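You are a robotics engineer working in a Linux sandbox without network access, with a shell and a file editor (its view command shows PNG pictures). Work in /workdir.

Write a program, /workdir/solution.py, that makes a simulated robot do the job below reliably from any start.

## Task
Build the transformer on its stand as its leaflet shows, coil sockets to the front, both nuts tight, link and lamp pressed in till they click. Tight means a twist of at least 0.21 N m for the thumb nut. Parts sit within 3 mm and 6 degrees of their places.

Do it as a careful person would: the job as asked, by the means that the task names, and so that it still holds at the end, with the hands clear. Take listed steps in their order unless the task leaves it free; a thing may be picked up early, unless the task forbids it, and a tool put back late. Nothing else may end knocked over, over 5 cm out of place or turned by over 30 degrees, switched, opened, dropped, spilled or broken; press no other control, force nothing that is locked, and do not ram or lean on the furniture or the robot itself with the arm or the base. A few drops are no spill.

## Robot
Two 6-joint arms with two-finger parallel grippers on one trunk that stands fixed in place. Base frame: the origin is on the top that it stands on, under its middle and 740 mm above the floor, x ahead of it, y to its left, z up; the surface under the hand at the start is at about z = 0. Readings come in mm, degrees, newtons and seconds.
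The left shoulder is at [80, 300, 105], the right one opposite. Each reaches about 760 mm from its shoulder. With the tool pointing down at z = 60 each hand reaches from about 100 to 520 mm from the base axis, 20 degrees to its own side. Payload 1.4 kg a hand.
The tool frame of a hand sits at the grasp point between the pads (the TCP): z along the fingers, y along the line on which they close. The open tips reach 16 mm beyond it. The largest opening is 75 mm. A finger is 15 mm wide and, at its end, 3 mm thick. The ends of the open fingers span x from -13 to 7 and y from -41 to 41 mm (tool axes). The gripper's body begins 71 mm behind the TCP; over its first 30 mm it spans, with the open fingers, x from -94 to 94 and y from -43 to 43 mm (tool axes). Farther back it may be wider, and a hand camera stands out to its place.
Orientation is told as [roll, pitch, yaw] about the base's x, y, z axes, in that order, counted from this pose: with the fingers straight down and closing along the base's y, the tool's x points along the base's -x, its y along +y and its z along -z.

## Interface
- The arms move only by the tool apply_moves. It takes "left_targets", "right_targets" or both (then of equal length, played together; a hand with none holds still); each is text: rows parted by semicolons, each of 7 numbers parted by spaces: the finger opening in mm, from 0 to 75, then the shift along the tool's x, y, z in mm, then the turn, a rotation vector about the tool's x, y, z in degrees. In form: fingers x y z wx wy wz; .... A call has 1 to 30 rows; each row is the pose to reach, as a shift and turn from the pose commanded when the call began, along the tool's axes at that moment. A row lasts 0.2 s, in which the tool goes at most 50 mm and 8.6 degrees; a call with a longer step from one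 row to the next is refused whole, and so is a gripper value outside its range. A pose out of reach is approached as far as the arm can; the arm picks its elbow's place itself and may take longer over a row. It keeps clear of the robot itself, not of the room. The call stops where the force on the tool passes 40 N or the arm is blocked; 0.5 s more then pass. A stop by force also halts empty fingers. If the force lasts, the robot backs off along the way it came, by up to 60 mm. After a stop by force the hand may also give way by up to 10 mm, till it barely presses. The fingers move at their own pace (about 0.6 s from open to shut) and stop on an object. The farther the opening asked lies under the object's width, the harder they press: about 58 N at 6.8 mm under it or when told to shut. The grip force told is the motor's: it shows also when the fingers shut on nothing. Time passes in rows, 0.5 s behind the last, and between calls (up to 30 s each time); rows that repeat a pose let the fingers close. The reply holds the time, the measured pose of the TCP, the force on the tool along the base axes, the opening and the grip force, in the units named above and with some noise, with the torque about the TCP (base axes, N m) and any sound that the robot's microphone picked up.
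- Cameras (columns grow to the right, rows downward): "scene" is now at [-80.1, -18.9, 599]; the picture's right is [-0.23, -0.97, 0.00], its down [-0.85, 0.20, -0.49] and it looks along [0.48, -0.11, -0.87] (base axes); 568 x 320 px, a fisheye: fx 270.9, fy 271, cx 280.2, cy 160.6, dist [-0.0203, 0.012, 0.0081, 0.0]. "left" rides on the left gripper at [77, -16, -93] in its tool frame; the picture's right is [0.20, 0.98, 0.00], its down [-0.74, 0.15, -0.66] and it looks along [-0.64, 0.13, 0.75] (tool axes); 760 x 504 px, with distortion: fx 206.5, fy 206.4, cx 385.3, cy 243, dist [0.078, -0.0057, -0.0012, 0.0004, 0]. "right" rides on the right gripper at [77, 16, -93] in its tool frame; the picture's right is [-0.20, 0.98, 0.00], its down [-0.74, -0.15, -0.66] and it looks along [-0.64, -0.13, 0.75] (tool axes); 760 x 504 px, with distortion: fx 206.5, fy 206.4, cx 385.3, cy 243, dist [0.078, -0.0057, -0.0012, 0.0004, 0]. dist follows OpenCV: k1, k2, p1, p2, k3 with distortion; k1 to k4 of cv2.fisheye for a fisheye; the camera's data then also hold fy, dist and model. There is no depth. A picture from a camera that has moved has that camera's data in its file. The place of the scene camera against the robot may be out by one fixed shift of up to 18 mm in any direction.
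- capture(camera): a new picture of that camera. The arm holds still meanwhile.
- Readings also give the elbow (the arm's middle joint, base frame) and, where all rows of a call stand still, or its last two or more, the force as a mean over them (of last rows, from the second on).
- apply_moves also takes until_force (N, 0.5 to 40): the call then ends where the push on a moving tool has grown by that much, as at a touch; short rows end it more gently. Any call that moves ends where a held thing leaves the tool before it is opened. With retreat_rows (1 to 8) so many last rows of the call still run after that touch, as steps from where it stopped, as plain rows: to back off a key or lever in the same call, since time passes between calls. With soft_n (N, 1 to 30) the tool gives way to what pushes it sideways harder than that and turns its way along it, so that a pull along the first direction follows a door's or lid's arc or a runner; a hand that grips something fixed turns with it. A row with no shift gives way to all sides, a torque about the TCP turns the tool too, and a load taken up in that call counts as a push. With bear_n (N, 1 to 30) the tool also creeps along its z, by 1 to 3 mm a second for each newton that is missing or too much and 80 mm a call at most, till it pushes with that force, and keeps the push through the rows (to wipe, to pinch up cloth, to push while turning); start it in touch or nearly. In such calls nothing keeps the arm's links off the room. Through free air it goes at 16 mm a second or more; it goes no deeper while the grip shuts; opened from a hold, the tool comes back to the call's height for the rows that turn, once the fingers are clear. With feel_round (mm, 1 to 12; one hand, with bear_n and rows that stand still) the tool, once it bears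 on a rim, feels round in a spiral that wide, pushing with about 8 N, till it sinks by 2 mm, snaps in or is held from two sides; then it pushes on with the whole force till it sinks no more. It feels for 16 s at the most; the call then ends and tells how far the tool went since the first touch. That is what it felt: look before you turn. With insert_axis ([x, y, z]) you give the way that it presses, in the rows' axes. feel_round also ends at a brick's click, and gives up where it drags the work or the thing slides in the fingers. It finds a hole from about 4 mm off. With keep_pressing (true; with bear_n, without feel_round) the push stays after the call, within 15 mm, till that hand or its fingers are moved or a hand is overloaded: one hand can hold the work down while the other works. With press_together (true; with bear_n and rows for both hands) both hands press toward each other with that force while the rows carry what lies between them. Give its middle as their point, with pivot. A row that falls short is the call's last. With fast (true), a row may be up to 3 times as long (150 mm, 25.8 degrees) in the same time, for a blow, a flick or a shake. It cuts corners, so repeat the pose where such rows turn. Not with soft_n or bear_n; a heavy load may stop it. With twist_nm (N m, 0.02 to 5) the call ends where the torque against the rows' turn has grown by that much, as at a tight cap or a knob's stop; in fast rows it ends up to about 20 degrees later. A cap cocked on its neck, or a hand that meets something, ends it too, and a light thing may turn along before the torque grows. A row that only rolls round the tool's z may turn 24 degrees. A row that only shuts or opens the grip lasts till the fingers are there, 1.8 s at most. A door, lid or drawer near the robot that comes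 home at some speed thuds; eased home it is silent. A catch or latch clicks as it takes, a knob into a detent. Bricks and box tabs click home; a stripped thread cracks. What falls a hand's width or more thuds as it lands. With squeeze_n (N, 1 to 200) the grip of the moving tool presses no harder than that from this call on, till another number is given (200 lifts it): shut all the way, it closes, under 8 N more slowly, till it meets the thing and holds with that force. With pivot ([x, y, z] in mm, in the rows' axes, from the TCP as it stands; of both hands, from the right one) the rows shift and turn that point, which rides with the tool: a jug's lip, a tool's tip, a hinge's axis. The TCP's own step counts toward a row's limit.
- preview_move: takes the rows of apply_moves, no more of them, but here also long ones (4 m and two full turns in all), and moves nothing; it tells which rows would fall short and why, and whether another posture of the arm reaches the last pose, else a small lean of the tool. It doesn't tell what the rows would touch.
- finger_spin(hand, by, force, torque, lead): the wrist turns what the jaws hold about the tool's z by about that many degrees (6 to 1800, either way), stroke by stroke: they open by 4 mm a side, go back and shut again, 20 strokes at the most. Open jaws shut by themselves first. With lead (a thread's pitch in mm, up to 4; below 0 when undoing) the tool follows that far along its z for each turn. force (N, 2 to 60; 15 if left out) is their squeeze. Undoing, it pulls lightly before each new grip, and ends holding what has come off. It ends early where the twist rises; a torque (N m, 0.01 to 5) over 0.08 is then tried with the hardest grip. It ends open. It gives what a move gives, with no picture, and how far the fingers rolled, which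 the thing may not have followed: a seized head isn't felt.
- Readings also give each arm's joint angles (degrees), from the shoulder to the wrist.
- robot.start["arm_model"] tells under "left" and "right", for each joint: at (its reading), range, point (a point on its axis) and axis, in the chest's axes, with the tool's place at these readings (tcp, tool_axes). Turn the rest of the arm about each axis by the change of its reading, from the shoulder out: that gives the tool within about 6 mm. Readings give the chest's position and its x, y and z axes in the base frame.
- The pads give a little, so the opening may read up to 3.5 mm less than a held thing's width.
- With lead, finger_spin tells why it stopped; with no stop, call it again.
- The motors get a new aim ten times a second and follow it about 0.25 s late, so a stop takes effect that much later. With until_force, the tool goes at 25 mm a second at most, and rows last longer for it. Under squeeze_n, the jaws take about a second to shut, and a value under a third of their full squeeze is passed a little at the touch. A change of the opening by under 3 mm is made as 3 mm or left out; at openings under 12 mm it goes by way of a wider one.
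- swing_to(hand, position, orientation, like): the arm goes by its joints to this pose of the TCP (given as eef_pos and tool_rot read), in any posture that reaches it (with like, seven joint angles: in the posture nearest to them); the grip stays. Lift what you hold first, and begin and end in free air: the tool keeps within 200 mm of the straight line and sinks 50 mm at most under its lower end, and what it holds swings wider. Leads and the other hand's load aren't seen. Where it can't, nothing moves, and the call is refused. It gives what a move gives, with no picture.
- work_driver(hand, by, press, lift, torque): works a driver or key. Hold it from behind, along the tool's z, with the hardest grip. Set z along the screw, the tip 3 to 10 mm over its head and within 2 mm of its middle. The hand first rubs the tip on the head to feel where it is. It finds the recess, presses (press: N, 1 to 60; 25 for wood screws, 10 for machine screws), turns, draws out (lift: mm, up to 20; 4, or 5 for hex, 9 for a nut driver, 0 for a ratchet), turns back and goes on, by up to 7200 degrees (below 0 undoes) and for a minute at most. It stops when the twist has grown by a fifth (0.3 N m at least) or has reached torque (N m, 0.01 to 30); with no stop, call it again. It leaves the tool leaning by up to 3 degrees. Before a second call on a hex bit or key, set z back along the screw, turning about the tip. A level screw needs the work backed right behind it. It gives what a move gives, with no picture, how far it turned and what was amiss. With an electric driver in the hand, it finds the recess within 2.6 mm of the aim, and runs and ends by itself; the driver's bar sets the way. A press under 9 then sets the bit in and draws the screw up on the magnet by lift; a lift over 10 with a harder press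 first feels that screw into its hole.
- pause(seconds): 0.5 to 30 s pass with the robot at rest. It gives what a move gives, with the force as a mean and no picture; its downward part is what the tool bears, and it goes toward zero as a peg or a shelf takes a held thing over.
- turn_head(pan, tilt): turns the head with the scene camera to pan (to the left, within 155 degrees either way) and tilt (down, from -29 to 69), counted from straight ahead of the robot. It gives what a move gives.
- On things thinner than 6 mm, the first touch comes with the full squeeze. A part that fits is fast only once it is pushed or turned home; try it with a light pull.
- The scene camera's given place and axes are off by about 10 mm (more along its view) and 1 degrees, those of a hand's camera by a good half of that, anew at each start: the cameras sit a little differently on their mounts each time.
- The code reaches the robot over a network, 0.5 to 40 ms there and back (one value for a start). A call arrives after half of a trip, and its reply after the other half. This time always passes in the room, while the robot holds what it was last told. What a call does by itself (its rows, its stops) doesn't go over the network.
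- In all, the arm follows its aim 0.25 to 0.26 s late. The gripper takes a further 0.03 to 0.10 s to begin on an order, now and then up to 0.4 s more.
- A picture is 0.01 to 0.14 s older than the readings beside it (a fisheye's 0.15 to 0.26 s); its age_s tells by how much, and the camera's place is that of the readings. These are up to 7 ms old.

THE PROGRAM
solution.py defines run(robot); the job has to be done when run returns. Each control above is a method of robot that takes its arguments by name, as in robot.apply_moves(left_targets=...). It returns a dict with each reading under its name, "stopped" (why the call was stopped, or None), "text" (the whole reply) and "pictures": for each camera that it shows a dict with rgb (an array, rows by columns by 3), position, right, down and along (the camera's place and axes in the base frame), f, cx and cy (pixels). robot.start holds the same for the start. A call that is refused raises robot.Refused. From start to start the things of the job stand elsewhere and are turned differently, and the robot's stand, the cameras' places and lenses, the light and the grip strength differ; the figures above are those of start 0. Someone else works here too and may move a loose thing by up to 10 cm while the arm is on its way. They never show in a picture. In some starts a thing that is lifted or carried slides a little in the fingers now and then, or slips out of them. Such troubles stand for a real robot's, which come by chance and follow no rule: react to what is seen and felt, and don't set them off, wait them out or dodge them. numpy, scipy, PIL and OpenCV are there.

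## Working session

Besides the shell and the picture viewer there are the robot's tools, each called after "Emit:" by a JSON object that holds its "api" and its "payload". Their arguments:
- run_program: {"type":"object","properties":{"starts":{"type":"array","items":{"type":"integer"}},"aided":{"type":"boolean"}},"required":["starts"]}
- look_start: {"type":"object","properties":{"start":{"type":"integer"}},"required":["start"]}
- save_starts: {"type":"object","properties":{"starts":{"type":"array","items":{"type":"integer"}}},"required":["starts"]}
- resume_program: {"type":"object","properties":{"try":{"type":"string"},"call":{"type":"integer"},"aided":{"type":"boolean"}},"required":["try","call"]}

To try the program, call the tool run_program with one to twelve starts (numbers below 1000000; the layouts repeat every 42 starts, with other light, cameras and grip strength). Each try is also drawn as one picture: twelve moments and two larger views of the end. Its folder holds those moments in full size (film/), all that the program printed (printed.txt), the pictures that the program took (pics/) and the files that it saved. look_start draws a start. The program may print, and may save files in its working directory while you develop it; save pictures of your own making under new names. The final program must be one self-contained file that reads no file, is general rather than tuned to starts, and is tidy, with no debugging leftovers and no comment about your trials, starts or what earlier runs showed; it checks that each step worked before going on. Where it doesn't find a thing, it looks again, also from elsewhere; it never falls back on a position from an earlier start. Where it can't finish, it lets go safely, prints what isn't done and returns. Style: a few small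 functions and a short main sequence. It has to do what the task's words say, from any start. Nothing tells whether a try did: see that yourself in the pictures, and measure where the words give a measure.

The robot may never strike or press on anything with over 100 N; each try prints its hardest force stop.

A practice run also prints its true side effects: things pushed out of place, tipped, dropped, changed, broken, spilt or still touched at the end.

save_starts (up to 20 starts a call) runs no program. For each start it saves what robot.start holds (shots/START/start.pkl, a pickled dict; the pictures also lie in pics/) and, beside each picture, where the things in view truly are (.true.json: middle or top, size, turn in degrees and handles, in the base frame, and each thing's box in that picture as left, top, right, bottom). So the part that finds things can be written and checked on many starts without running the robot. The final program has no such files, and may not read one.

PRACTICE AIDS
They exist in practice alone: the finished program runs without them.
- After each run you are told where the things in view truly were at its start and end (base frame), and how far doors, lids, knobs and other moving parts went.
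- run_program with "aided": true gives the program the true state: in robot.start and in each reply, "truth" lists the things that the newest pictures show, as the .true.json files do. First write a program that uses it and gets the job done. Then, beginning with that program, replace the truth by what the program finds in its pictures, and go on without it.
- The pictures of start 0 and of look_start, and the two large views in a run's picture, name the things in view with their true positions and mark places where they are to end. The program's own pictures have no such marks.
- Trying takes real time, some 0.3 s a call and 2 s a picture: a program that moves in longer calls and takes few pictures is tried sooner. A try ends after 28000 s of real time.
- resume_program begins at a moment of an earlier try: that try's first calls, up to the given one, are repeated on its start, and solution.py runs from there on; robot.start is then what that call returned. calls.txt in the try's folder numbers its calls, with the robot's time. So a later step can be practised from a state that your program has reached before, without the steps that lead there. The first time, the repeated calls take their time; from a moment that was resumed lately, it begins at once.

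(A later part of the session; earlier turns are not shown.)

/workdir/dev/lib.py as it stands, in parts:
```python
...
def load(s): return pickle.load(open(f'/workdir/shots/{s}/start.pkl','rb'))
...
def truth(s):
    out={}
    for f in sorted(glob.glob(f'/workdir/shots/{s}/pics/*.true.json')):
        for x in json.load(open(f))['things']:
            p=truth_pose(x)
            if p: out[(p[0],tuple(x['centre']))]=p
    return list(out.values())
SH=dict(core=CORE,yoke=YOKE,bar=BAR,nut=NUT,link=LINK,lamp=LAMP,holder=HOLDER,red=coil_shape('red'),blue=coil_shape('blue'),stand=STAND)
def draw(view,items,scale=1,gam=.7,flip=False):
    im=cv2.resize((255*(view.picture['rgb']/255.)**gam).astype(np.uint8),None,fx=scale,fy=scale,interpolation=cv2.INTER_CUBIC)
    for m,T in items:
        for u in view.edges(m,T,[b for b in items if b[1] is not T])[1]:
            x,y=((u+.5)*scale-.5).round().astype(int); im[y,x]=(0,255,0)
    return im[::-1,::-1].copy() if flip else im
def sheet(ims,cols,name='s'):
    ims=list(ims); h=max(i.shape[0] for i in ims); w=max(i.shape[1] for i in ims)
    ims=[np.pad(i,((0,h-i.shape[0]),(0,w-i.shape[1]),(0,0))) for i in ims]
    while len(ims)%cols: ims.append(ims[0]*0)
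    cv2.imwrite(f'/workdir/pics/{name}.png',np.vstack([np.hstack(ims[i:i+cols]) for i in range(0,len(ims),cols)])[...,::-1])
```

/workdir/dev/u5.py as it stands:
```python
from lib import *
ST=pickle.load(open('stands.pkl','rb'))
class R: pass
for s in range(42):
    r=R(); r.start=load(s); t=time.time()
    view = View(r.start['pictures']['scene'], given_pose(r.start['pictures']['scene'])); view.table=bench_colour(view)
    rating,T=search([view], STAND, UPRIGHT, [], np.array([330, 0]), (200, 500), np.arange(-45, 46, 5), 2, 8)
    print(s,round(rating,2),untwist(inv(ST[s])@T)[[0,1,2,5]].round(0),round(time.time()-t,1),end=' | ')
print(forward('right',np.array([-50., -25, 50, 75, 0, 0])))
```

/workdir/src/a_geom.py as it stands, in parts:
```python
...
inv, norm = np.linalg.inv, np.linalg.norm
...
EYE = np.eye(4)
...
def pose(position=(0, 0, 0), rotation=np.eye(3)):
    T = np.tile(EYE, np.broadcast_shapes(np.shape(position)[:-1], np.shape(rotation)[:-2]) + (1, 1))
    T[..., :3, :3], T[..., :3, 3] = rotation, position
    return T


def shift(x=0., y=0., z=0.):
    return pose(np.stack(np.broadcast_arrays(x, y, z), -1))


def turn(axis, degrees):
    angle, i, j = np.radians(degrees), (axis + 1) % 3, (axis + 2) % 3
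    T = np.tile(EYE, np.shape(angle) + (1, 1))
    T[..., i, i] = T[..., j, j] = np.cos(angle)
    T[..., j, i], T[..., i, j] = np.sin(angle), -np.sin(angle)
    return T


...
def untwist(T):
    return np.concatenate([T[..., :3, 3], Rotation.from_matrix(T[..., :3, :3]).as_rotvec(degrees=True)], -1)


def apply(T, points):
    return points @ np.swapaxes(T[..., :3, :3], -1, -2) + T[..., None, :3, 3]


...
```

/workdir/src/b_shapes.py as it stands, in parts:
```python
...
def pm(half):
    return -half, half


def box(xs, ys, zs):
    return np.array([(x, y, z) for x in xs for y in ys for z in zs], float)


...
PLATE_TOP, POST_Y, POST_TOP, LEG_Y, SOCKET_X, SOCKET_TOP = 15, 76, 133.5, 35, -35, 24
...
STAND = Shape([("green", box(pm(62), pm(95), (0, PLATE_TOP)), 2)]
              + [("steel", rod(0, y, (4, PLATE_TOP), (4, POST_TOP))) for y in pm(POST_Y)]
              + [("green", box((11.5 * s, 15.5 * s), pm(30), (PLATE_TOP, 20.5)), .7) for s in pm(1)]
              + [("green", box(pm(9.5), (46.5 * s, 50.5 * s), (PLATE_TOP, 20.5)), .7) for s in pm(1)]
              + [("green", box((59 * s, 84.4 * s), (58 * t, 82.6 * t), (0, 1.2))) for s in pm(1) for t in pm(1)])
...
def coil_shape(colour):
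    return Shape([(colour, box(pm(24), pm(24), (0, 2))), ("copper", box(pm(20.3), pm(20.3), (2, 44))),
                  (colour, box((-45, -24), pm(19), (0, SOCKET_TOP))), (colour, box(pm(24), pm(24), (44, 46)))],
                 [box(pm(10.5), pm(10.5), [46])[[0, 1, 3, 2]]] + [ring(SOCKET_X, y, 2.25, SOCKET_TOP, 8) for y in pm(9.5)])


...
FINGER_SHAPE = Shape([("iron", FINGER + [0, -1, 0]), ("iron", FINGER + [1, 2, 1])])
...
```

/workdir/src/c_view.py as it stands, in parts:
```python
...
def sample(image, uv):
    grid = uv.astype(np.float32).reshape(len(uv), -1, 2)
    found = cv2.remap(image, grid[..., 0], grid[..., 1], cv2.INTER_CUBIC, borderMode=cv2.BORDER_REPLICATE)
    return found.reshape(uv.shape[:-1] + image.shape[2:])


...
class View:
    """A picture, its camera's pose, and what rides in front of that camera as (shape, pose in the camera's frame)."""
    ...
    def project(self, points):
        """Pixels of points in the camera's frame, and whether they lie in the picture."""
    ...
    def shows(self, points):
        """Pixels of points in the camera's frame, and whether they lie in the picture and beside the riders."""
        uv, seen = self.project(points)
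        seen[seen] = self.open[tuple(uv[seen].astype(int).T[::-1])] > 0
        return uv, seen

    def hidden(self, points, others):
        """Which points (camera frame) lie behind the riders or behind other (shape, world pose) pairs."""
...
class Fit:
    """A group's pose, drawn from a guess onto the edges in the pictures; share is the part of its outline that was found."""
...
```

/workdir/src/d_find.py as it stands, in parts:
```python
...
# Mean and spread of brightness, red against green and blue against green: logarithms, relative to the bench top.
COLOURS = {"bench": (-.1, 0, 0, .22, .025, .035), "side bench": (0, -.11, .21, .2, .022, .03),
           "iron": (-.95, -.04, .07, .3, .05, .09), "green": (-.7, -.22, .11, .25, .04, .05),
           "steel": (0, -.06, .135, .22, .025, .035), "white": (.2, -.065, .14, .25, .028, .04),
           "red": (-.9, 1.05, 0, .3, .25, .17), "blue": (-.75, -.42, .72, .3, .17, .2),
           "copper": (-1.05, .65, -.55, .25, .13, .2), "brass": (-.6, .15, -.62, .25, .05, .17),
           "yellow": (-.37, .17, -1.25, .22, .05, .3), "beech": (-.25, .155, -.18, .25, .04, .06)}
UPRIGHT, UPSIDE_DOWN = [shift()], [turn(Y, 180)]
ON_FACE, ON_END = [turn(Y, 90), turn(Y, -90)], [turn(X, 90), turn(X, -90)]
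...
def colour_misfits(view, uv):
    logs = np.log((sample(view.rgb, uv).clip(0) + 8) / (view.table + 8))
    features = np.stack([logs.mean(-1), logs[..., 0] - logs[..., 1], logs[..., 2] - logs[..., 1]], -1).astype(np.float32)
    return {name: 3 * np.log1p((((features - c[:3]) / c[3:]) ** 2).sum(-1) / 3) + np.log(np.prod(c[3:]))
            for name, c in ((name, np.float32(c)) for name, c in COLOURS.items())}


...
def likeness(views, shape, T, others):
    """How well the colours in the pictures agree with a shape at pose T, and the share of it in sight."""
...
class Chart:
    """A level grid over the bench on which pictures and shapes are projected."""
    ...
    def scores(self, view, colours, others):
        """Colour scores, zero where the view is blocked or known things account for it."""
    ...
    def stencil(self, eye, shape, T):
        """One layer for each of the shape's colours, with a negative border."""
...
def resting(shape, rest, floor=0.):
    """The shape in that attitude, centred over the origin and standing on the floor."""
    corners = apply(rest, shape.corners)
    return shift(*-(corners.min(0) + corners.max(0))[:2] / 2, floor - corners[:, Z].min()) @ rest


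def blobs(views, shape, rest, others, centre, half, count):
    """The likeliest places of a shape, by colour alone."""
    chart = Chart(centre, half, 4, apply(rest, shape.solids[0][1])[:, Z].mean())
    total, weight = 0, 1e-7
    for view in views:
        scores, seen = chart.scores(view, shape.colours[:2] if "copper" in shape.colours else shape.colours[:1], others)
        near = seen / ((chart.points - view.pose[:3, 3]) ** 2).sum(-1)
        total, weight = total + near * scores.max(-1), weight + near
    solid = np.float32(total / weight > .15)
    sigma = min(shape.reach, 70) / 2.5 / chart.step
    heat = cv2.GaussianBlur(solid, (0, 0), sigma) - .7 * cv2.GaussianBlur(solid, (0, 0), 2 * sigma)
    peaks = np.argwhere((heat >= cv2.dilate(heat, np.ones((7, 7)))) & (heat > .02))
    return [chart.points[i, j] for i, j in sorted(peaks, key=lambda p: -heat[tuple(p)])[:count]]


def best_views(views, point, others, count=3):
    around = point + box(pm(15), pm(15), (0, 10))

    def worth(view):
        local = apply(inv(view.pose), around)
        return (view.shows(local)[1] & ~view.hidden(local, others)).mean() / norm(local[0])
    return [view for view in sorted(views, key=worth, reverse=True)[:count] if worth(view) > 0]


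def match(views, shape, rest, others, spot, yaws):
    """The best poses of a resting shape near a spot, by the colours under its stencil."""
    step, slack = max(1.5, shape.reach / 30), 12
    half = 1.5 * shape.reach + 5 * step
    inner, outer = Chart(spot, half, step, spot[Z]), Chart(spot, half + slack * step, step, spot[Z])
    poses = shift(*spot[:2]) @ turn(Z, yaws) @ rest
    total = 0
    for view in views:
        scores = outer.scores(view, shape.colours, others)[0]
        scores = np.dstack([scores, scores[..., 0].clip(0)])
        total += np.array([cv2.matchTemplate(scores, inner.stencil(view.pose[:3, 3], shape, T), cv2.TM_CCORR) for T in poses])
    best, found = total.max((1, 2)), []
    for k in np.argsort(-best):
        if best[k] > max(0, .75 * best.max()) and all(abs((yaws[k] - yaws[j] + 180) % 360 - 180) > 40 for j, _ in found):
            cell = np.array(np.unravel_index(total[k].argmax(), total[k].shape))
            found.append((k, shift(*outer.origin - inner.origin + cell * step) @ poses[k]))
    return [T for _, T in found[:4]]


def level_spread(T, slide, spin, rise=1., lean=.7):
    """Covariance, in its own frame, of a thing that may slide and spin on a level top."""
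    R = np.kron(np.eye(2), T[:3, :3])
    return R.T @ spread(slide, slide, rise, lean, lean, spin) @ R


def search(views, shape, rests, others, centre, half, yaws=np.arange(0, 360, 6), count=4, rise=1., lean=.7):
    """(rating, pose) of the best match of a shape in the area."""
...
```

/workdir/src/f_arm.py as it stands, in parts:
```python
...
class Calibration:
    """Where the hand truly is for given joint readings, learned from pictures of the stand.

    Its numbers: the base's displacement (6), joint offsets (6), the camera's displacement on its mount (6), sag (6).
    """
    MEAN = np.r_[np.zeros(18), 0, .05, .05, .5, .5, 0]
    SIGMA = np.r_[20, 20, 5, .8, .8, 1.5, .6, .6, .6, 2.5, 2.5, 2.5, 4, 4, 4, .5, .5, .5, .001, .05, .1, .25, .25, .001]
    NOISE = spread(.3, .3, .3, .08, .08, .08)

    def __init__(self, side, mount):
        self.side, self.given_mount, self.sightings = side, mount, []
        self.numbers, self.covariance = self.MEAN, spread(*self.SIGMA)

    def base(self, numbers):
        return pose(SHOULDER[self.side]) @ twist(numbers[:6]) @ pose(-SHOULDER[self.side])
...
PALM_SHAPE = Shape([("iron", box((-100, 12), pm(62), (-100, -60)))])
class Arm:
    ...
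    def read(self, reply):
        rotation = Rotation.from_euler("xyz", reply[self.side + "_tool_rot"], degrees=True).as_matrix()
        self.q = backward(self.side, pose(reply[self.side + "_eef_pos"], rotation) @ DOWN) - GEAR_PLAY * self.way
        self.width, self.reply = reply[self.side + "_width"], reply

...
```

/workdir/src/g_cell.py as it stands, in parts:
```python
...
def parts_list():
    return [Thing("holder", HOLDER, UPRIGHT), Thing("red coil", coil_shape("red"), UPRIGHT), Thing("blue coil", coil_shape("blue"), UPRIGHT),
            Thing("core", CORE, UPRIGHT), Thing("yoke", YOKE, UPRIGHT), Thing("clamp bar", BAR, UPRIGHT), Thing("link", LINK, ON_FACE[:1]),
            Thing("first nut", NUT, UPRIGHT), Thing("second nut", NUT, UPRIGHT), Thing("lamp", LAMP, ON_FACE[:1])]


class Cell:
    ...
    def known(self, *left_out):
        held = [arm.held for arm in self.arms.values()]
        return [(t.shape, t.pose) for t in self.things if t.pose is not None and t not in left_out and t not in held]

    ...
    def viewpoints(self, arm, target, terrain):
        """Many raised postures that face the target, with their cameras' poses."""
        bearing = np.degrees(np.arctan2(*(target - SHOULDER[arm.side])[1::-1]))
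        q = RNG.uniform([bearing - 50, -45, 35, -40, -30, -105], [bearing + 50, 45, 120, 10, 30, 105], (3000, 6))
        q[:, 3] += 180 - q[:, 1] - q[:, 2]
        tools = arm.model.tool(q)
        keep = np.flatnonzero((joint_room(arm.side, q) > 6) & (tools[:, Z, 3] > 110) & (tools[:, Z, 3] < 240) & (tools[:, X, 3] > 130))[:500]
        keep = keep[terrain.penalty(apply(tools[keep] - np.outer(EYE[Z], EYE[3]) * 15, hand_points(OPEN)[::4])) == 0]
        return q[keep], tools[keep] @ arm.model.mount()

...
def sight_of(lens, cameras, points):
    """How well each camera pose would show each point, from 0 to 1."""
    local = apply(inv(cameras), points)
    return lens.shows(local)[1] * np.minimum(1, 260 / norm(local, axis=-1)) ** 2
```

Emit:
{"api": "run_program", "payload": {"starts": [16,1,11]}}

```text
start 16: the program ran to its end; ended at 89 s after 35 calls; force stops 0; side effects: none; picture: runs/008_start16/film.png
truly, at the start (base frame, mm): iron core middle [476.0, 199.0, 35.0], turned 104.0 degrees; red coil middle [225.0, -205.0, 23.0], turned -72.0 degrees; blue coil middle [135.0, -17.0, 23.0], turned 160.0 degrees; iron yoke middle [478.0, -271.0, 10.0], turned -85.0 degrees; clamp bar middle [449.0, 12.0, 6.0], turned -60.0 degrees; thumb nut middle [274.0, 167.0, 8.0], turned -115.0 degrees; thumb nut middle [252.0, -300.0, 8.0], turned -54.0 degrees; yellow bridging link middle [313.0, -288.0, 6.0], turned 112.0 degrees; white lamp block middle [548.0, -331.0, 8.0], turned 13.0 degrees; green patch lead middle [368.0, 267.0, 3.0]; small beech holder middle [380.0, -255.0, 10.0], turned -90.0 degrees; red patch lead middle [368.0, 345.0, 3.0]; green banana plug middle [261.0, 287.0, 6.0], turned -90.0 degrees; red banana plug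 middle [261.0, 325.0, 6.0], turned -90.0 degrees; green banana plug middle [261.0, 247.0, 6.0], turned -90.0 degrees; zero keycap middle [391.0, -441.0, 7.0], turned -120.0 degrees
truly, at the end (base frame, mm): iron core middle [476.0, 199.0, 35.0], turned 104.0 degrees; red coil middle [225.0, -205.0, 23.0], turned -72.0 degrees; blue coil middle [135.0, -17.0, 23.0], turned 160.0 degrees; iron yoke middle [478.0, -271.0, 10.0], turned -85.0 degrees; clamp bar middle [449.0, 12.0, 6.0], turned -60.0 degrees; thumb nut middle [274.0, 167.0, 8.0], turned -115.0 degrees; thumb nut middle [252.0, -300.0, 8.0], turned -54.0 degrees; yellow bridging link middle [313.0, -288.0, 6.0], turned 112.0 degrees; white lamp block middle [548.0, -331.0, 8.0], turned 13.0 degrees; three keycap middle [234.0, -494.0, 7.0], turned -67.0 degrees; five keycap middle [235.0, -441.0, 7.0], turned -114.0 degrees; equals keycap middle [288.0, -496.0, 7.0], turned -62.0 degrees; minus keycap middle [288.0, -438.0, 7.0], turned -70.0 degrees; six keycap middle [338.0, -496.0, 7.0], turned -94.0 degrees; seven keycap middle [337.0, -438.0, 7.0], turned -69.0 degrees; kit calculator case middle [340.0, -630.0, 18.0], turned -90.0 degrees
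right [np.float64(0.61), np.float64(0.59), np.float64(0.6), np.float64(0.69), np.float64(0.59), np.float64(0.64), np.float64(0.63), np.float64(0.65)] [25.5 -0.4 -0.9 -0.2 -0.2  1.4  0.2 -0.2 -0.   1.8  2.  -0.5 -1.4 -6.1  4.3 -0.5 -0.5 -0.4  0.   0.   0.   0.2  0.5  0. ] 6
left [np.float64(0.54), np.float64(0.5), np.float64(0.63), np.float64(0.63), np.float64(0.55), np.float64(0.57), np.float64(0.59)] [  2.4  -2.7   1.7   0.1  -0.3   1.3   0.2   0.2  -0.2  -0.9   1.1   3.6  -4.1  -1.7 -11.7   0.4  -0.    0.4   0.    0.    0.    0.3   0.7   0. ] 5

start 1: the program ran to its end; ended at 90 s after 36 calls; force stops 0; side effects: none; picture: runs/008_start1/film.png
truly, at the start (base frame, mm): iron core middle [422.0, -47.0, 35.0], turned 163.0 degrees; red coil middle [202.0, -414.0, 23.0], turned 124.0 degrees; blue coil middle [257.0, -107.0, 23.0], turned -132.0 degrees; iron yoke middle [418.0, -553.0, 10.0], turned 5.0 degrees; clamp bar middle [469.0, -228.0, 6.0], turned -94.0 degrees; thumb nut middle [341.0, -116.0, 8.0], turned 93.0 degrees; thumb nut middle [202.0, -498.0, 8.0], turned 52.0 degrees; yellow bridging link middle [309.0, -431.0, 24.0], turned -86.0 degrees; white lamp block middle [213.0, -301.0, 8.0], turned 60.0 degrees; five keycap middle [235.0, -641.0, 7.0], turned -114.0 degrees; three keycap middle [234.0, -694.0, 7.0], turned -67.0 degrees; minus keycap middle [288.0, -638.0, 7.0], turned -70.0 degrees; equals keycap middle [288.0, -696.0, 7.0], turned -62.0 degrees; seven keycap middle [337.0, -638.0, 7.0], turned -69.0 degrees; red patch lead middle [368.0, 145.0, 3.0]; six keycap middle [338.0, -696.0, 7.0], turned -94.0 degrees
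truly, at the end (base frame, mm): iron core middle [422.0, -47.0, 35.0], turned 163.0 degrees; red coil middle [202.0, -414.0, 23.0], turned 124.0 degrees; blue coil middle [257.0, -107.0, 23.0], turned -132.0 degrees; iron yoke middle [418.0, -553.0, 10.0], turned 5.0 degrees; clamp bar middle [469.0, -228.0, 6.0], turned -94.0 degrees; thumb nut middle [341.0, -116.0, 8.0], turned 93.0 degrees; thumb nut middle [202.0, -498.0, 8.0], turned 52.0 degrees; yellow bridging link middle [309.0, -431.0, 24.0], turned -86.0 degrees; white lamp block middle [213.0, -301.0, 8.0], turned 60.0 degrees; five keycap middle [235.0, -641.0, 7.0], turned -114.0 degrees; small beech holder middle [311.0, -462.0, 10.0], turned -86.0 degrees; minus keycap middle [288.0, -638.0, 7.0], turned -70.0 degrees; three keycap middle [234.0, -694.0, 7.0], turned -67.0 degrees; seven keycap middle [337.0, -638.0, 7.0], turned -69.0 degrees; equals keycap middle [288.0, -696.0, 7.0], turned -62.0 degrees; six keycap middle [338.0, -696.0, 7.0], turned -94.0 degrees
right [np.float64(0.2), np.float64(0.52), np.float64(0.57), np.float64(0.62), np.float64(0.54), np.float64(0.62), np.float64(0.53), np.float64(0.51)] [ 31.8 -13.1   1.6   0.4  -0.5  -0.2  -0.   -0.   -0.   -1.5   0.5  -5.1   0.1  -2.5  -6.    0.    0.2  -0.1  -0.    0.    0.1   0.4   0.5   0. ] 6
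left [np.float64(0.51), np.float64(0.54), np.float64(0.5), np.float64(0.61), np.float64(0.58), np.float64(0.53), np.float64(0.61)] [ 24.4 -19.2  -0.5   0.4  -0.6   0.1   0.    0.1  -0.4  -3.6   0.2   1.3  -3.3  -4.7  -8.4  -0.5  -0.1   0.1   0.   -0.    0.    0.4   0.7   0. ] 6

start 11: the program ran to its end; ended at 91 s after 34 calls; force stops 0; side effects: none; picture: runs/008_start11/film.png
truly, at the start (base frame, mm): iron core middle [350.0, 127.0, 35.0], turned 65.0 degrees; red coil middle [165.0, -262.0, 23.0], turned -44.0 degrees; blue coil middle [140.0, 5.0, 23.0], turned -102.0 degrees; iron yoke middle [412.0, -294.0, 10.0], turned -136.0 degrees; clamp bar middle [63.0, -110.0, 6.0], turned -12.0 degrees; thumb nut middle [430.0, -83.0, 8.0], turned -17.0 degrees; thumb nut middle [220.0, -346.0, 8.0], turned 10.0 degrees; yellow bridging link middle [308.0, -302.0, 24.0], turned -85.0 degrees; white lamp block middle [371.0, -9.0, 8.0], turned -166.0 degrees; red patch lead middle [318.0, 295.0, 3.0]; small beech holder middle [311.0, -333.0, 10.0], turned -85.0 degrees; green patch lead middle [318.0, 217.0, 3.0]; red banana plug middle [211.0, 315.0, 6.0], turned -90.0 degrees; red banana plug middle [211.0, 275.0, 6.0], turned -90.0 degrees; green banana plug middle [211.0, 237.0, 6.0], turned -90.0 degrees; zero keycap middle [341.0, -491.0, 7.0], turned -120.0 degrees
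truly, at the end (base frame, mm): iron core middle [350.0, 127.0, 35.0], turned 65.0 degrees; red coil middle [165.0, -262.0, 23.0], turned -44.0 degrees; blue coil middle [140.0, 5.0, 23.0], turned -102.0 degrees; iron yoke middle [412.0, -294.0, 10.0], turned -136.0 degrees; clamp bar middle [63.0, -110.0, 6.0], turned -12.0 degrees; thumb nut middle [430.0, -83.0, 8.0], turned -17.0 degrees; thumb nut middle [220.0, -346.0, 8.0], turned 10.0 degrees; yellow bridging link middle [308.0, -302.0, 24.0], turned -85.0 degrees; white lamp block middle [371.0, -9.0, 8.0], turned -166.0 degrees; three keycap middle [184.0, -544.0, 7.0], turned -67.0 degrees; five keycap middle [185.0, -491.0, 7.0], turned -114.0 degrees; equals keycap middle [238.0, -546.0, 7.0], turned -62.0 degrees; minus keycap middle [238.0, -488.0, 7.0], turned -70.0 degrees; six keycap middle [288.0, -546.0, 7.0], turned -94.0 degrees; seven keycap middle [287.0, -488.0, 7.0], turned -69.0 degrees; two keycap middle [340.0, -547.0, 7.0], turned -66.0 degrees
right [np.float64(0.57), np.float64(0.69), np.float64(0.63), np.float64(0.61), np.float64(0.58), np.float64(0.55), np.float64(0.59), np.float64(0.59)] [  7.6  -1.7   1.3  -0.1  -0.7  -0.   -0.    0.    0.2  -0.3  -0.6  -2.  -10.4   0.3   2.6   0.2  -0.2   0.2   0.    0.    0.1   0.4   0.6   0. ] 6
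left [np.float64(0.53), np.float64(0.7), np.float64(0.6), np.float64(0.69), np.float64(0.68), np.float64(0.56), np.float64(0.62)] [ 6.7 -3.4 -1.8  0.1 -0.5 -0.4 -0.1 -0.  -0.1  0.4 -2.5 -1.3  1.9  0.8  8.9 -0.3 -0.  -0.2  0.   0.  -0.   0.3  0.5  0. ] 5
```

```bash
wc -l /workdir/src/*.py; ls /workdir/runs
```

```text
  123 /workdir/src/a_geom.py
  123 /workdir/src/b_shapes.py
  133 /workdir/src/c_view.py
  158 /workdir/src/d_find.py
   34 /workdir/src/e_terrain.py
  166 /workdir/src/f_arm.py
   98 /workdir/src/g_cell.py
   17 /workdir/src/z_dev.py
  852 total
002_start1
005_start0
006_start24
007_start24
008_start1
008_start11
008_start16
```

```bash
cd /workdir/dev; sed -i 's/2.5, 2.5, 2.5, 4, 4, 4, .5/2.5, 2.5, 2.5, 5.5, 5.5, 5.5, .5/' ../src/f_arm.py; cat >> lib.py <<'E'
STANDS=pickle.load(open('/workdir/dev/stands.pkl','rb'))
def true_stand(s):
    p=STANDS[s%42][:2,3]; return shift(round((p[0]-335.5)/50)*50+335.5,round((p[1]+70)/50)*50-70,0)
def log_of(run): return pickle.load(open(f'/workdir/runs/{run}/log.pkl','rb'))
def view_of(l):
    hand=inv(l[7]); r=[(FINGER_SHAPE, hand @ np.diag([1, s, 1, 1]) @ shift(y=l[6] / 2)) for s in pm(1)] + [(PALM_SHAPE, hand)]
    v=View(l[2],l[3],r); v.table=l[4]; v.side=l[1]; return v
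def survey_of(run):
    L=log_of(run); end=[l for l in L if l[0]=='end'][0]; V=[view_of(l) for l in L if l[0]=='look' and l[8]]
    for v,p in zip(V,end[3]): v.pose=p
    s=int(run.split('start')[1]); W=end[1]@inv(true_stand(s))
    return V,end[1],[(k,W@T) for k,T in truth(s%42)],end
E
cat > u6.py <<'E'
from lib import *
V,S,tr,end=survey_of(sys.argv[1])
ims=[]
for v in V[:6]:
    im=draw(v,[(STAND,S)]+[(SH[k],T) for k,T in tr]); im[v.open==0]=im[v.open==0]*[.6,.6,1]+[0,0,40]; ims.append(im[::-1,::-1])
sheet(ims,2)
E
python u6.py 008_start16
cat > u7.py <<'E'
from lib import *
for run in sys.argv[1:]:
    V,S,tr,end=survey_of(run); known=[(STAND,S)]; print(run)
    for t in parts_list():
        t0=time.time(); rests=[resting(t.shape,r) for r in t.rests]+([resting(t.shape,EYE,5)] if t.name=='link' else [])
        r,T=search(V,t.shape,rests,known,S[:3,3]-[30,0,0],(290,400))
        if T is None: print(t.name,'none'); continue
        known.append((t.shape,T)); key=[k for k in SH if k in t.name.split()][0]
        c=apply(T,t.shape.middle[None])[0]; e=[(apply(G,t.shape.middle[None])[0]-c,G) for k,G in tr if k==key]
        if not e: print(' ',t.name,round(r,2),c); continue
        d,G=min(e,key=lambda e:norm(e[0])); a=np.degrees(np.arctan2(*G[1::-1,1])-np.arctan2(*T[1::-1,1]))
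        print(' ',t.name,round(r,2),d,round((a+180)%360-180,1),round(time.time()-t0,1))
E
python u7.py 008_start16 008_start1 008_start11
```

```text
008_start16
  holder 0.76 [-1.48  0.05  1.31] -0.4 1.2
  red coil 0.62 [-0.    0.5   0.13] 0.3 2.2
  blue coil 0.55 [ 0.02 -0.68  0.75] -0.0 2.3
  core 0.55 [-1.36 -0.98  0.05] 179.5 1.7
  yoke 0.14 [ 473.13 -260.66    0.02] -135.1 1.7
  clamp bar 0.23 [-166.99 -307.43    0.01] -60.1 2.1
  link 0.29 [-0.19  0.43  0.31] -0.1 3.4
  first nut 0.56 [-0.27 -0.12  0.03] 163.3 1.2
  second nut 0.43 [-0.01 -1.64  0.31] -17.8 1.2
  lamp 0.25 [   2.74 -128.7     0.05] -25.2 2.7
008_start1
  holder 0.37 [ 346.26 -480.49   10.19]
  red coil 0.45 [-0.42  0.04  0.38] -0.1 2.3
  blue coil 0.51 [-0.84 -0.75  0.4 ] -0.5 2.3
  core 0.11 [372.55 263.51   0.04] 137.1 3.2
  yoke 0.38 [ 1.02 -0.9  -0.59] 0.4 2.7
  clamp bar 0.35 [-70.55 167.15  -0.92] 178.2 2.2
  link 0.73 [-0.15  0.4   0.95] 179.8 3.2
  first nut 0.6 [-0.58 -0.23  0.77] 25.9 1.5
  second nut 0.5 [ 0.12 -0.52  0.93] -38.7 1.6
  lamp 0.16 [-374.07  191.6    -0.01] 17.0 3.3
008_start11
  holder 0.43 [-0.29  0.18  0.41] 179.6 1.6
  red coil 0.6 [-0.1   0.51  0.32] -0.2 3.0
  blue coil 0.55 [0.1  0.22 0.12] 0.2 2.9
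  core 0.19 [ 292.22 -172.05    0.19] 113.6 1.9
  yoke 0.48 [-0.75  0.94  0.59] 0.3 2.1
  clamp bar 0.34 [-442.6   -82.37   -0.42] -100.0 2.2
  link 0.69 [-0.15  0.52  0.45] -0.3 4.3
  first nut 0.54 [-0.53  0.09  0.2 ] 115.3 1.5
  second nut 0.48 [-0.82 -0.11 -0.67] -20.0 1.6
  lamp 0.14 [-128.76  333.19    0.05] 165.7 2.9
```

View /workdir/pics/s.png

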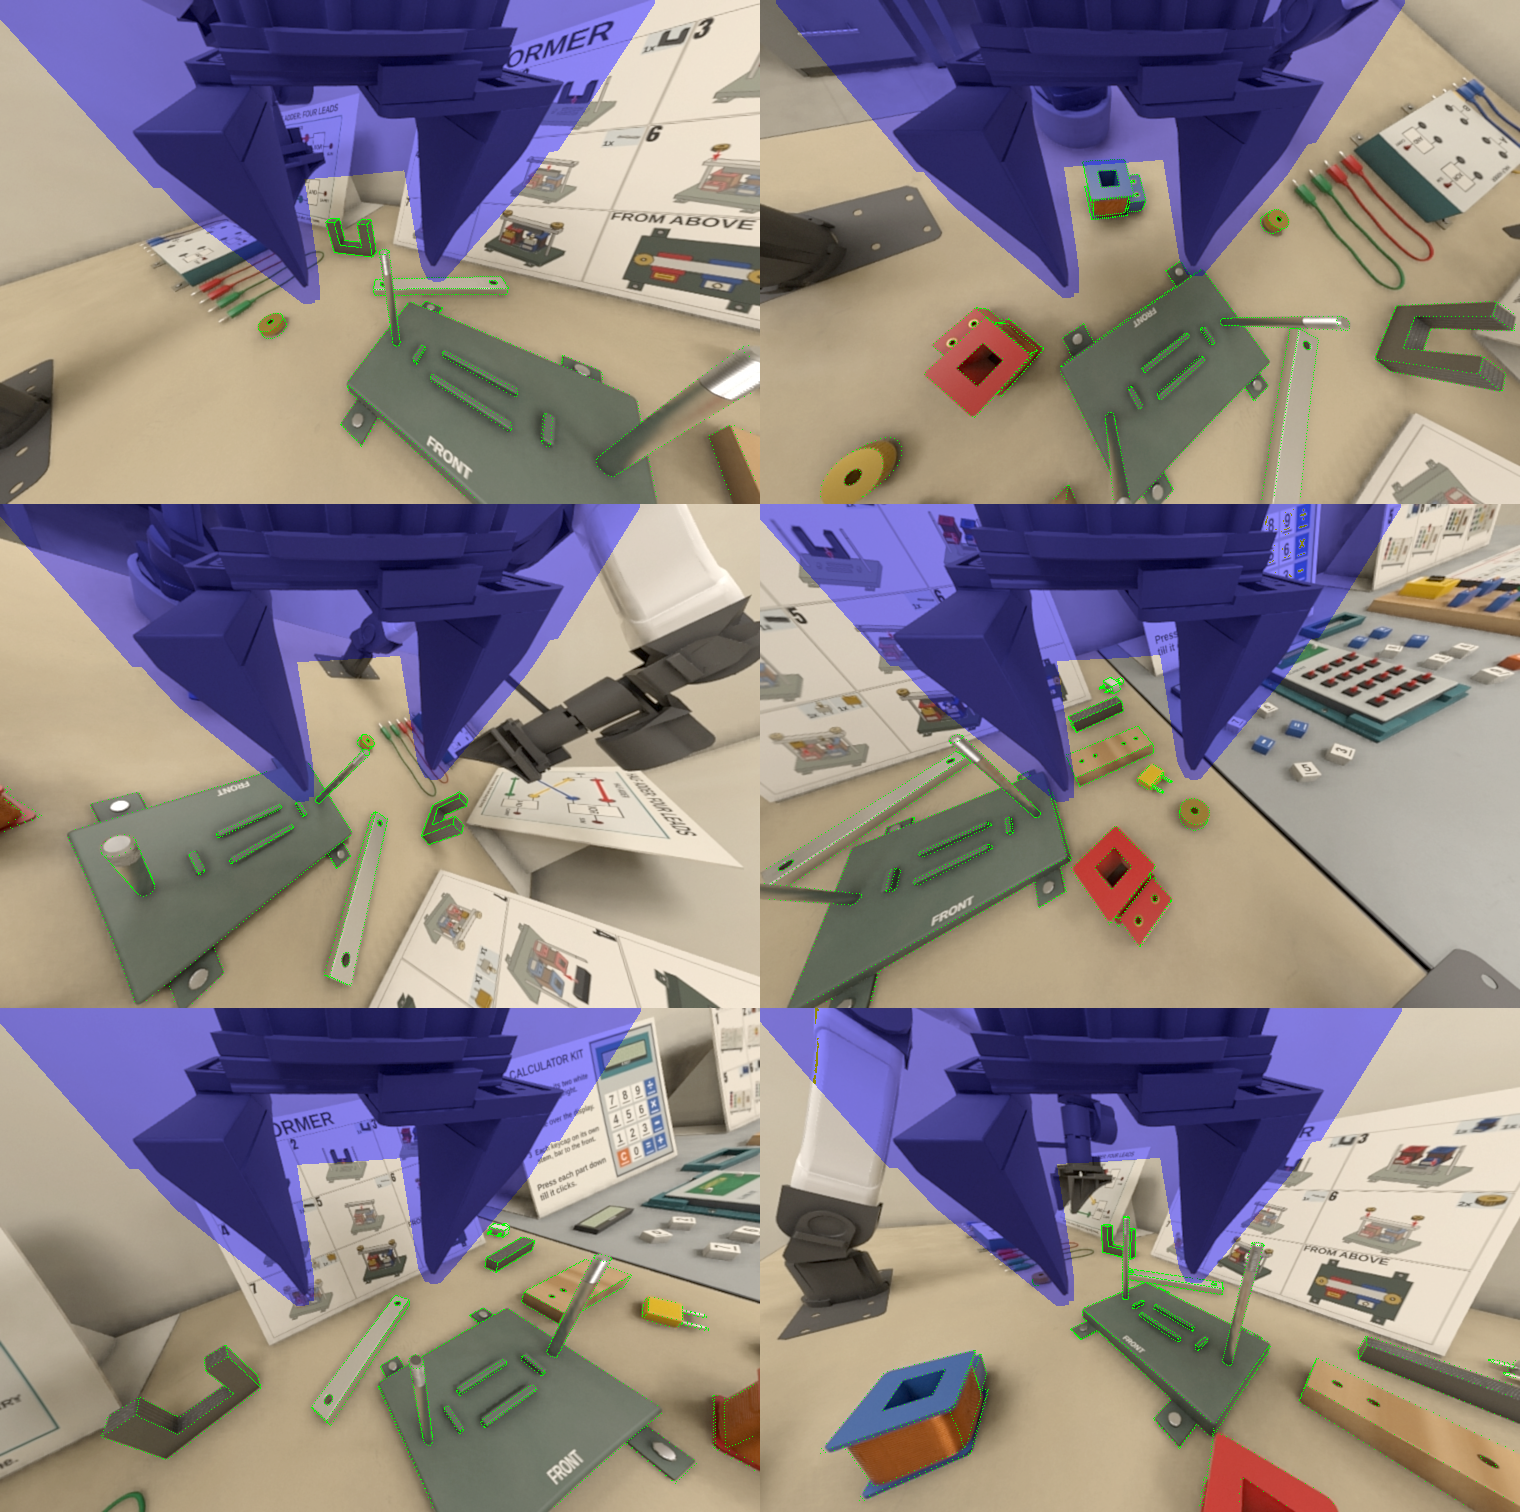

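```bash
cd /workdir/dev; cat > u8.py <<'E'
from lib import *
ims=[]
for run in sys.argv[1:]:
    V,S,tr,end=survey_of(run)
    ch=Chart(S[:3,3]-[30,0,0],(290,400),2,12); cols=['steel','white','iron']
    total=0;weight=1e-9; rgb=0; free=0
    for v in V:
        sc,seen=ch.scores(v,cols,[(STAND,S)]); near=seen*v.pose[2,3]/norm(ch.points-v.pose[:3,3],axis=-1)**3
        total=total+near[...,None]*sc; weight=weight+near
        uv,ok=v.shows(apply(inv(v.pose),ch.points)); rgb=rgb+near[...,None]*sample(v.rgb,uv)
    m=total/weight[...,None]
    ims+=[(rgb/weight[...,None]).clip(0,255).astype(np.uint8)[::-1,::-1],np.uint8((m+1)*127)[::-1,::-1]]
sheet(ims,2)
E
python u8.py 008_start16 008_start1 008_start11
```

```text
(no output)
```

View /workdir/pics/s.png

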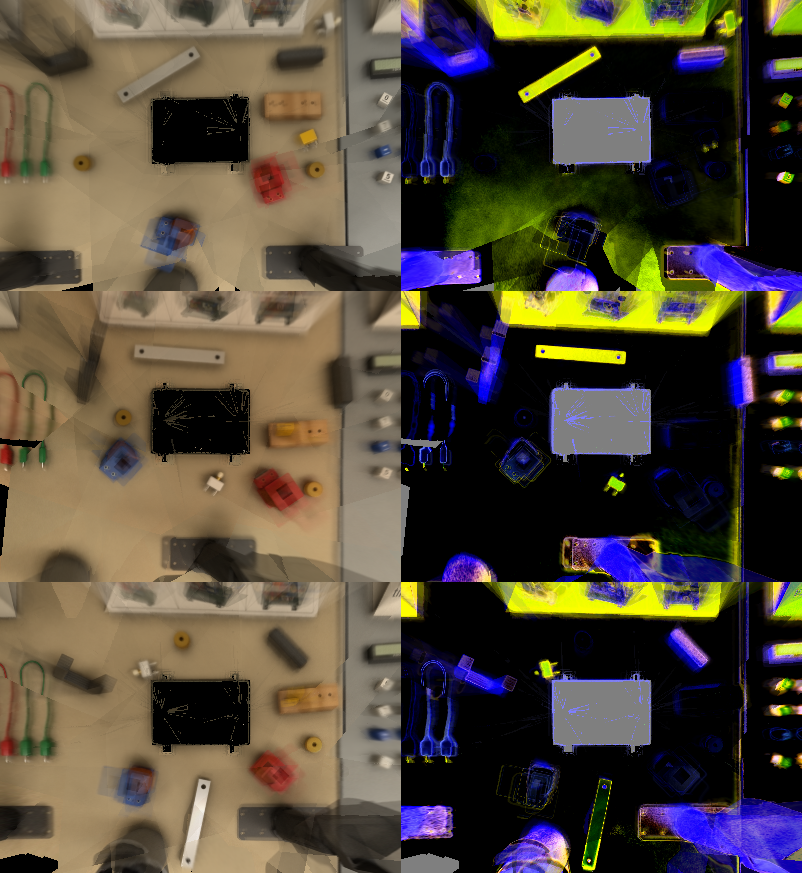

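```bash
cd /workdir/src
python - <<'E'
s=open('d_find.py').read()
a=s.index('COLOURS = {'); b=s.index('UPRIGHT, UPSIDE')
s=s[:a]+'''COLOURS = {"bench": (-.08, -.003, .012, .2, .024, .04), "side bench": (0, -.11, .21, .2, .022, .03),
           "iron": (-.95, -.035, .06, .27, .05, .08), "green": (-.7, -.22, .11, .25, .04, .05),
           "steel": (.05, -.06, .14, .35, .025, .035), "white": (.2, -.065, .145, .3, .026, .036),
           "red": (-.9, 1.05, 0, .3, .25, .17), "blue": (-.75, -.42, .72, .3, .15, .18),
           "copper": (-1.05, .65, -.55, .25, .13, .2), "brass": (-.55, .15, -.62, .28, .05, .16),
           "yellow": (-.35, .17, -1.25, .25, .05, .3), "beech": (-.22, .155, -.18, .25, .04, .06)}
'''+s[b:]
s=s.replace('''    return {name: 3 * np.log1p((((features - c[:3]) / c[3:]) ** 2).sum(-1) / 3) + np.log(np.prod(c[3:]))
            for name, c in ((name, np.float32(c)) for name, c in COLOURS.items())}''','''    return {name: 3 * np.log1p((((features - np.float32(c[:3])) / np.float32(c[3:])) ** 2).sum(-1) / 3) for name, c in COLOURS.items()}''')
a=s.index('def blobs('); b=s.index('def best_views')
s=s[:a]+'''def blobs(views, shape, rest, others, centre, half, count):
    """The likeliest places of a shape, by its colours as seen from straight above."""
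    step = max(2.5, shape.reach / 20)
    chart = Chart(centre, half, step, apply(rest, shape.solids[0][1])[:, Z].max())
    total, weight = 0, 1e-7
    for view in views:
        scores, seen = chart.scores(view, shape.colours, others)
        near = (seen * view.pose[Z, 3] / norm(chart.points - view.pose[:3, 3], axis=-1) ** 3)[..., None]
        total, weight = total + near * scores, weight + near
    small = Chart(np.zeros(2), shape.reach + 3 * step, step, chart.height)
    stencils = [small.stencil(np.array([0, 0, 1e5]), shape, turn(Z, yaw) @ rest) for yaw in range(0, 360, 10)]
    n = len(small.points) // 2
    scores = np.pad(with_border(total / weight), ((n, n), (n, n), (0, 0)))
    heat = np.max([cv2.matchTemplate(scores, s, cv2.TM_CCORR) / s.clip(0).sum() for s in stencils], 0)
    peaks = np.argwhere((heat >= cv2.dilate(heat, np.ones((n | 1, n | 1)))) & (heat > max(.05, .4 * heat.max())))
    return [chart.points[i, j] for i, j in sorted(peaks, key=lambda p: -heat[tuple(p)])[:count]]


def with_border(scores):
    """Adds the layer that meets a stencil's border."""
    return np.float32(np.dstack([scores, scores[..., 0].clip(0)]))


'''+s[b:]
s=s.replace('''        scores = outer.scores(view, shape.colours, others)[0]
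        scores = np.dstack([scores, scores[..., 0].clip(0)])
''','''        scores = with_border(outer.scores(view, shape.colours, others)[0])
''')
s=s.replace('''        return (view.shows(local)[1] & ~view.hidden(local, others)).mean() / norm(local[0])''','''        return (view.shows(local)[1] & ~view.hidden(local, others)).mean() * view.pose[Z, 3] / norm(local[0]) ** 2''')
open('d_find.py','w').write(s)
s=open('b_shapes.py').read()
s=s.replace('''[(colour, box(pm(24), pm(24), (0, 2))), ("copper", box(pm(20.3), pm(20.3), (2, 44))),
                  (colour, box((-45, -24), pm(19), (0, SOCKET_TOP))), (colour, box(pm(24), pm(24), (44, 46)))],''','''[(colour, box(pm(24), pm(24), (44, 46))), ("copper", box(pm(20.3), pm(20.3), (2, 44))),
                  (colour, box((-45, -24), pm(19), (0, SOCKET_TOP))), (colour, box(pm(24), pm(24), (0, 2)))],''')
open('b_shapes.py','w').write(s)
s=open('g_cell.py').read()
s=s.replace('''    return lens.shows(local)[1] * np.minimum(1, 260 / norm(local, axis=-1)) ** 2''','''    return lens.shows(local)[1] * np.minimum(1, 300 ** 2 * cameras[:, None, Z, 3] / norm(local, axis=-1) ** 3)''')
s=s.replace("(tools[:, Z, 3] > 110) & (tools[:, Z, 3] < 240)","(tools[:, Z, 3] > 150) & (tools[:, Z, 3] < 260)").replace("(3000, 6)","(6000, 6)").replace("np.outer(EYE[Z], EYE[3]) * 15","np.outer(EYE[Z], EYE[3]) * 30")
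open('g_cell.py','w').write(s)
E
cd ../dev; python u7.py 008_start16 008_start1 008_start11; python u5.py | tr '|' '\n' | awk '{print $2}' | sort | head -3
```

```text
008_start16
  holder 0.73 [-0.81  0.21  0.46] 179.9 1.5
  red coil 0.63 [0.04 0.53 0.2 ] 0.3 2.5
  blue coil 0.55 [-0.09 -0.61  0.55] -0.3 3.1
  core 0.18 [ 418.38 -104.97   -0.3 ] -147.3 2.8
  yoke 0.5 [   9.11 -470.85   -0.11] -9.3 3.2
  clamp bar 0.4 [-0.86 -0.04  1.17] -0.0 2.9
  link 0.29 [-0.2   0.43  0.32] -0.1 5.4
  first nut 0.56 [-0.23 -0.21 -0.07] -89.0 2.3
  second nut 0.49 [-0.04 -1.63  0.29] 18.2 2.0
  lamp 0.19 [558.58   4.61  -0.44] 49.4 5.0
008_start1
  holder 0.39 [ 346.64 -480.59    9.71]
  red coil 0.5 [-0.47 -0.16  0.78] -0.3 2.4
  blue coil 0.56 [-0.84 -0.75  0.4 ] -0.5 2.7
  core 0.38 [-0.14 -1.15  0.3 ] -179.7 3.5
  yoke 0.65 [-0.55  0.72  1.05] -179.7 3.7
  clamp bar 0.48 [-0.71 -0.78  0.96] -0.0 2.7
  link 0.78 [-0.21  0.49  1.01] 179.7 6.3
  first nut 0.59 [-0.64 -0.25  0.66] 92.3 1.9
  second nut 0.56 [ 0.07 -0.46  0.89] 159.4 1.3
  lamp 0.19 [-244.05  379.34    0.02] 70.5 4.9
008_start11
  holder 0.42 [-0.28  0.17  0.41] 179.6 1.6
  red coil 0.6 [-0.23  0.4   0.06] -0.3 3.3
  blue coil 0.57 [0.1  0.21 0.14] 0.2 2.9
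  core 0.48 [-0.28 -1.4  -0.11] -179.8 3.2
  yoke 0.64 [-0.34  0.81  0.31] -0.1 3.4
  clamp bar 0.39 [-442.36  -84.35   -0.69] -100.0 2.3
  link 0.71 [-0.16  0.51  0.34] 179.7 7.0
  first nut 0.63 [-0.96 -0.1   0.29] -10.9 2.2
  second nut 0.57 [-0.78 -0.1  -0.64] -170.1 1.8
  lamp 0.11 [-168.75   57.27    0.  ] 62.9 6.0
-0.11
-0.98
0.
```

```bash
cd /workdir/dev; cat > u9.py <<'E'
from lib import *
for run,key in [a.split(':') for a in sys.argv[1:]]:
    V,S,tr,end=survey_of(run); t=[t for t in parts_list() if key in t.name][0]; G=[T for k,T in tr if k==key][0]
    known=[(STAND,S)]; rest=resting(t.shape,t.rests[0]); c=apply(G,t.shape.middle[None])[0]
    print(run,key,c,[ (b-c)[:2].round() for b in blobs(V,t.shape,rest,known,S[:3,3]-[30,0,0],(290,400),10)])
    near=best_views(V,c,known); f=Fit(near,[(t.shape,EYE)],G,G,level_spread(G,8,10),known); print(' true',f.share,likeness(near,t.shape,f.pose,known),[norm(v.pose[:3,3]-c).round() for v in near])
    for g in match(near,t.shape,rest,known,c,np.arange(0,360,6)):
        f=Fit(near,[(t.shape,EYE)],g,g,level_spread(g,8,10),known,(8,5,3,2,2)); print(' ',untwist(inv(G)@g),untwist(inv(G)@f.pose),round(f.share,2),np.array(likeness(near,t.shape,f.pose,known)))
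E
python u9.py 008_start16:core 008_start16:lamp 008_start1:lamp 008_start11:lamp 008_start11:bar
```

```text
008_start16 core [484.13 204.32  35.  ] [array([-446., -625.]), array([-420.,  119.]), array([-446., -575.]), array([-426.,   -2.]), array([-441., -225.]), array([-383.,   82.]), array([-435.,   84.]), array([-1.,  1.]), array([-371., -462.]), array([-429., -506.])]
 true 0.6352442551695777 (np.float64(0.918942595167491), np.float64(0.8812227074228112)) [np.float64(262.0), np.float64(333.0), np.float64(423.0)]
  [ 2.36  1.36  0.    0.    0.   -3.03] [ 1.71  0.63 -0.05  0.03 -0.23  0.43] 0.64 [0.92 0.88]
  [  2.36   1.36   0.     0.     0.   176.97] [   1.71    0.63   -0.05    0.36    0.05 -179.56] 0.64 [0.94 0.89]
008_start16 lamp [ 561.02 -305.87    8.  ] [array([-101.,  325.]), array([ -6., 125.]), array([ -6., 180.]), array([ -6., 325.])]
 true 0.13323941242443788 (np.float64(-0.314557393464933), np.float64(0.9380692167560327)) [np.float64(359.0), np.float64(451.0), np.float64(481.0)]
  [  8.    11.03 -25.63 -58.84 -75.35  58.84] [  7.92  12.04 -27.3  -59.46 -75.03  59.54] 0.27 [0.25 1.  ]
  [  8.    11.03 -25.63  79.48 -62.07 -79.48] [  7.91  12.08 -27.28  78.84 -62.53 -78.79] 0.26 [0.24 1.  ]
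008_start1 lamp [ 233.57 -308.85    8.  ] [array([ 337., -112.]), array([346.,  93.]), array([341.,   2.]), array([273.,  61.]), array([ 387., -225.])]
 true 0.07826734315076324 (np.float64(-0.8744499487845716), np.float64(0.8295880149797199)) [np.float64(241.0), np.float64(265.0), np.float64(284.0)]
008_start11 lamp [382.13 -28.31   8.  ] [array([126.,   3.]), array([ 117., -234.]), array([ 121., -125.])]
 true 0.08140600715682549 (np.float64(-0.8928288084330881), np.float64(0.7037815126035635)) [np.float64(276.0), np.float64(275.0), np.float64(303.0)]
008_start11 bar [  69.76 -111.73    6.  ] [array([438.,  86.]), array([ 429., -150.]), array([434., -41.])]
 true 0.7358196538975219 (np.float64(-0.2113324881206756), np.float64(0.7249999999984896)) [np.float64(266.0), np.float64(367.0), np.float64(364.0)]
```

```bash
cd /workdir/dev; cat > u10.py <<'E'
from lib import *
ims=[]
for run,key in [a.split(':') for a in sys.argv[1:]]:
    V,S,tr,end=survey_of(run); t=[t for t in parts_list() if key in t.name][0]; G=[T for k,T in tr if k==key][0]
    c=apply(G,t.shape.middle[None])[0]
    for v in best_views(V,c,[(STAND,S)]):
        P=apply(G,t.shape.solids[0][1]).mean(0); uv=v.project(apply(inv(v.pose),P[None]))[0]; x,y=uv[0].astype(int)
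        rgb=sample(v.rgb,uv)[0]; l=np.log((rgb+8)/(v.table+8)); print(key,rgb,v.table,np.array([l.mean(),l[0]-l[1],l[2]-l[1]]))
        im=np.pad(draw(v,[(t.shape,G)],3),((120,120),(120,120),(0,0))); ims.append(im[3*y:3*y+240,3*x:3*x+240])
sheet(ims,6)
E
python u10.py 008_start16:lamp 008_start1:lamp 008_start11:lamp 008_start11:bar
```

```text
lamp [81.97 68.62 47.16] [167.63 144.63 106.69] [-0.7   0.02 -0.04]
lamp [70.68 60.98 43.96] [101.09  86.87  60.02] [-0.3  -0.01  0.05]
lamp [68.85 60.44 45.72] [101.09  86.87  60.02] [-0.3  -0.02  0.09]
lamp [111.49  85.53  56.54] [148.56 116.73  78.92] [-0.29  0.02 -0.01]
lamp [133.69 104.52  70.38] [148.56 116.73  78.92] [-0.1  0.  -0. ]
lamp [109.41  85.01  55.87] [148.56 116.73  78.92] [-0.3   0.01 -0.01]
lamp [127.09 105.72  74.94] [143.86 119.6   84.45] [-0.11 -0.    0.01]
lamp [78.17 62.07 42.76] [143.86 119.6   84.45] [-0.59  0.03 -0.  ]
lamp [81.32 67.1  44.94] [153.12 130.38  94.33] [-0.62  0.02 -0.05]
bar [238.87 235.78 231.23] [143.86 119.6   84.45] [ 0.69 -0.16  0.3 ]
bar [251.51 245.   228.98] [153.12 130.38  94.33] [ 0.64 -0.13  0.24]
bar [197.54 183.18 162.61] [143.86 119.6   84.45] [ 0.44 -0.1   0.21]
```

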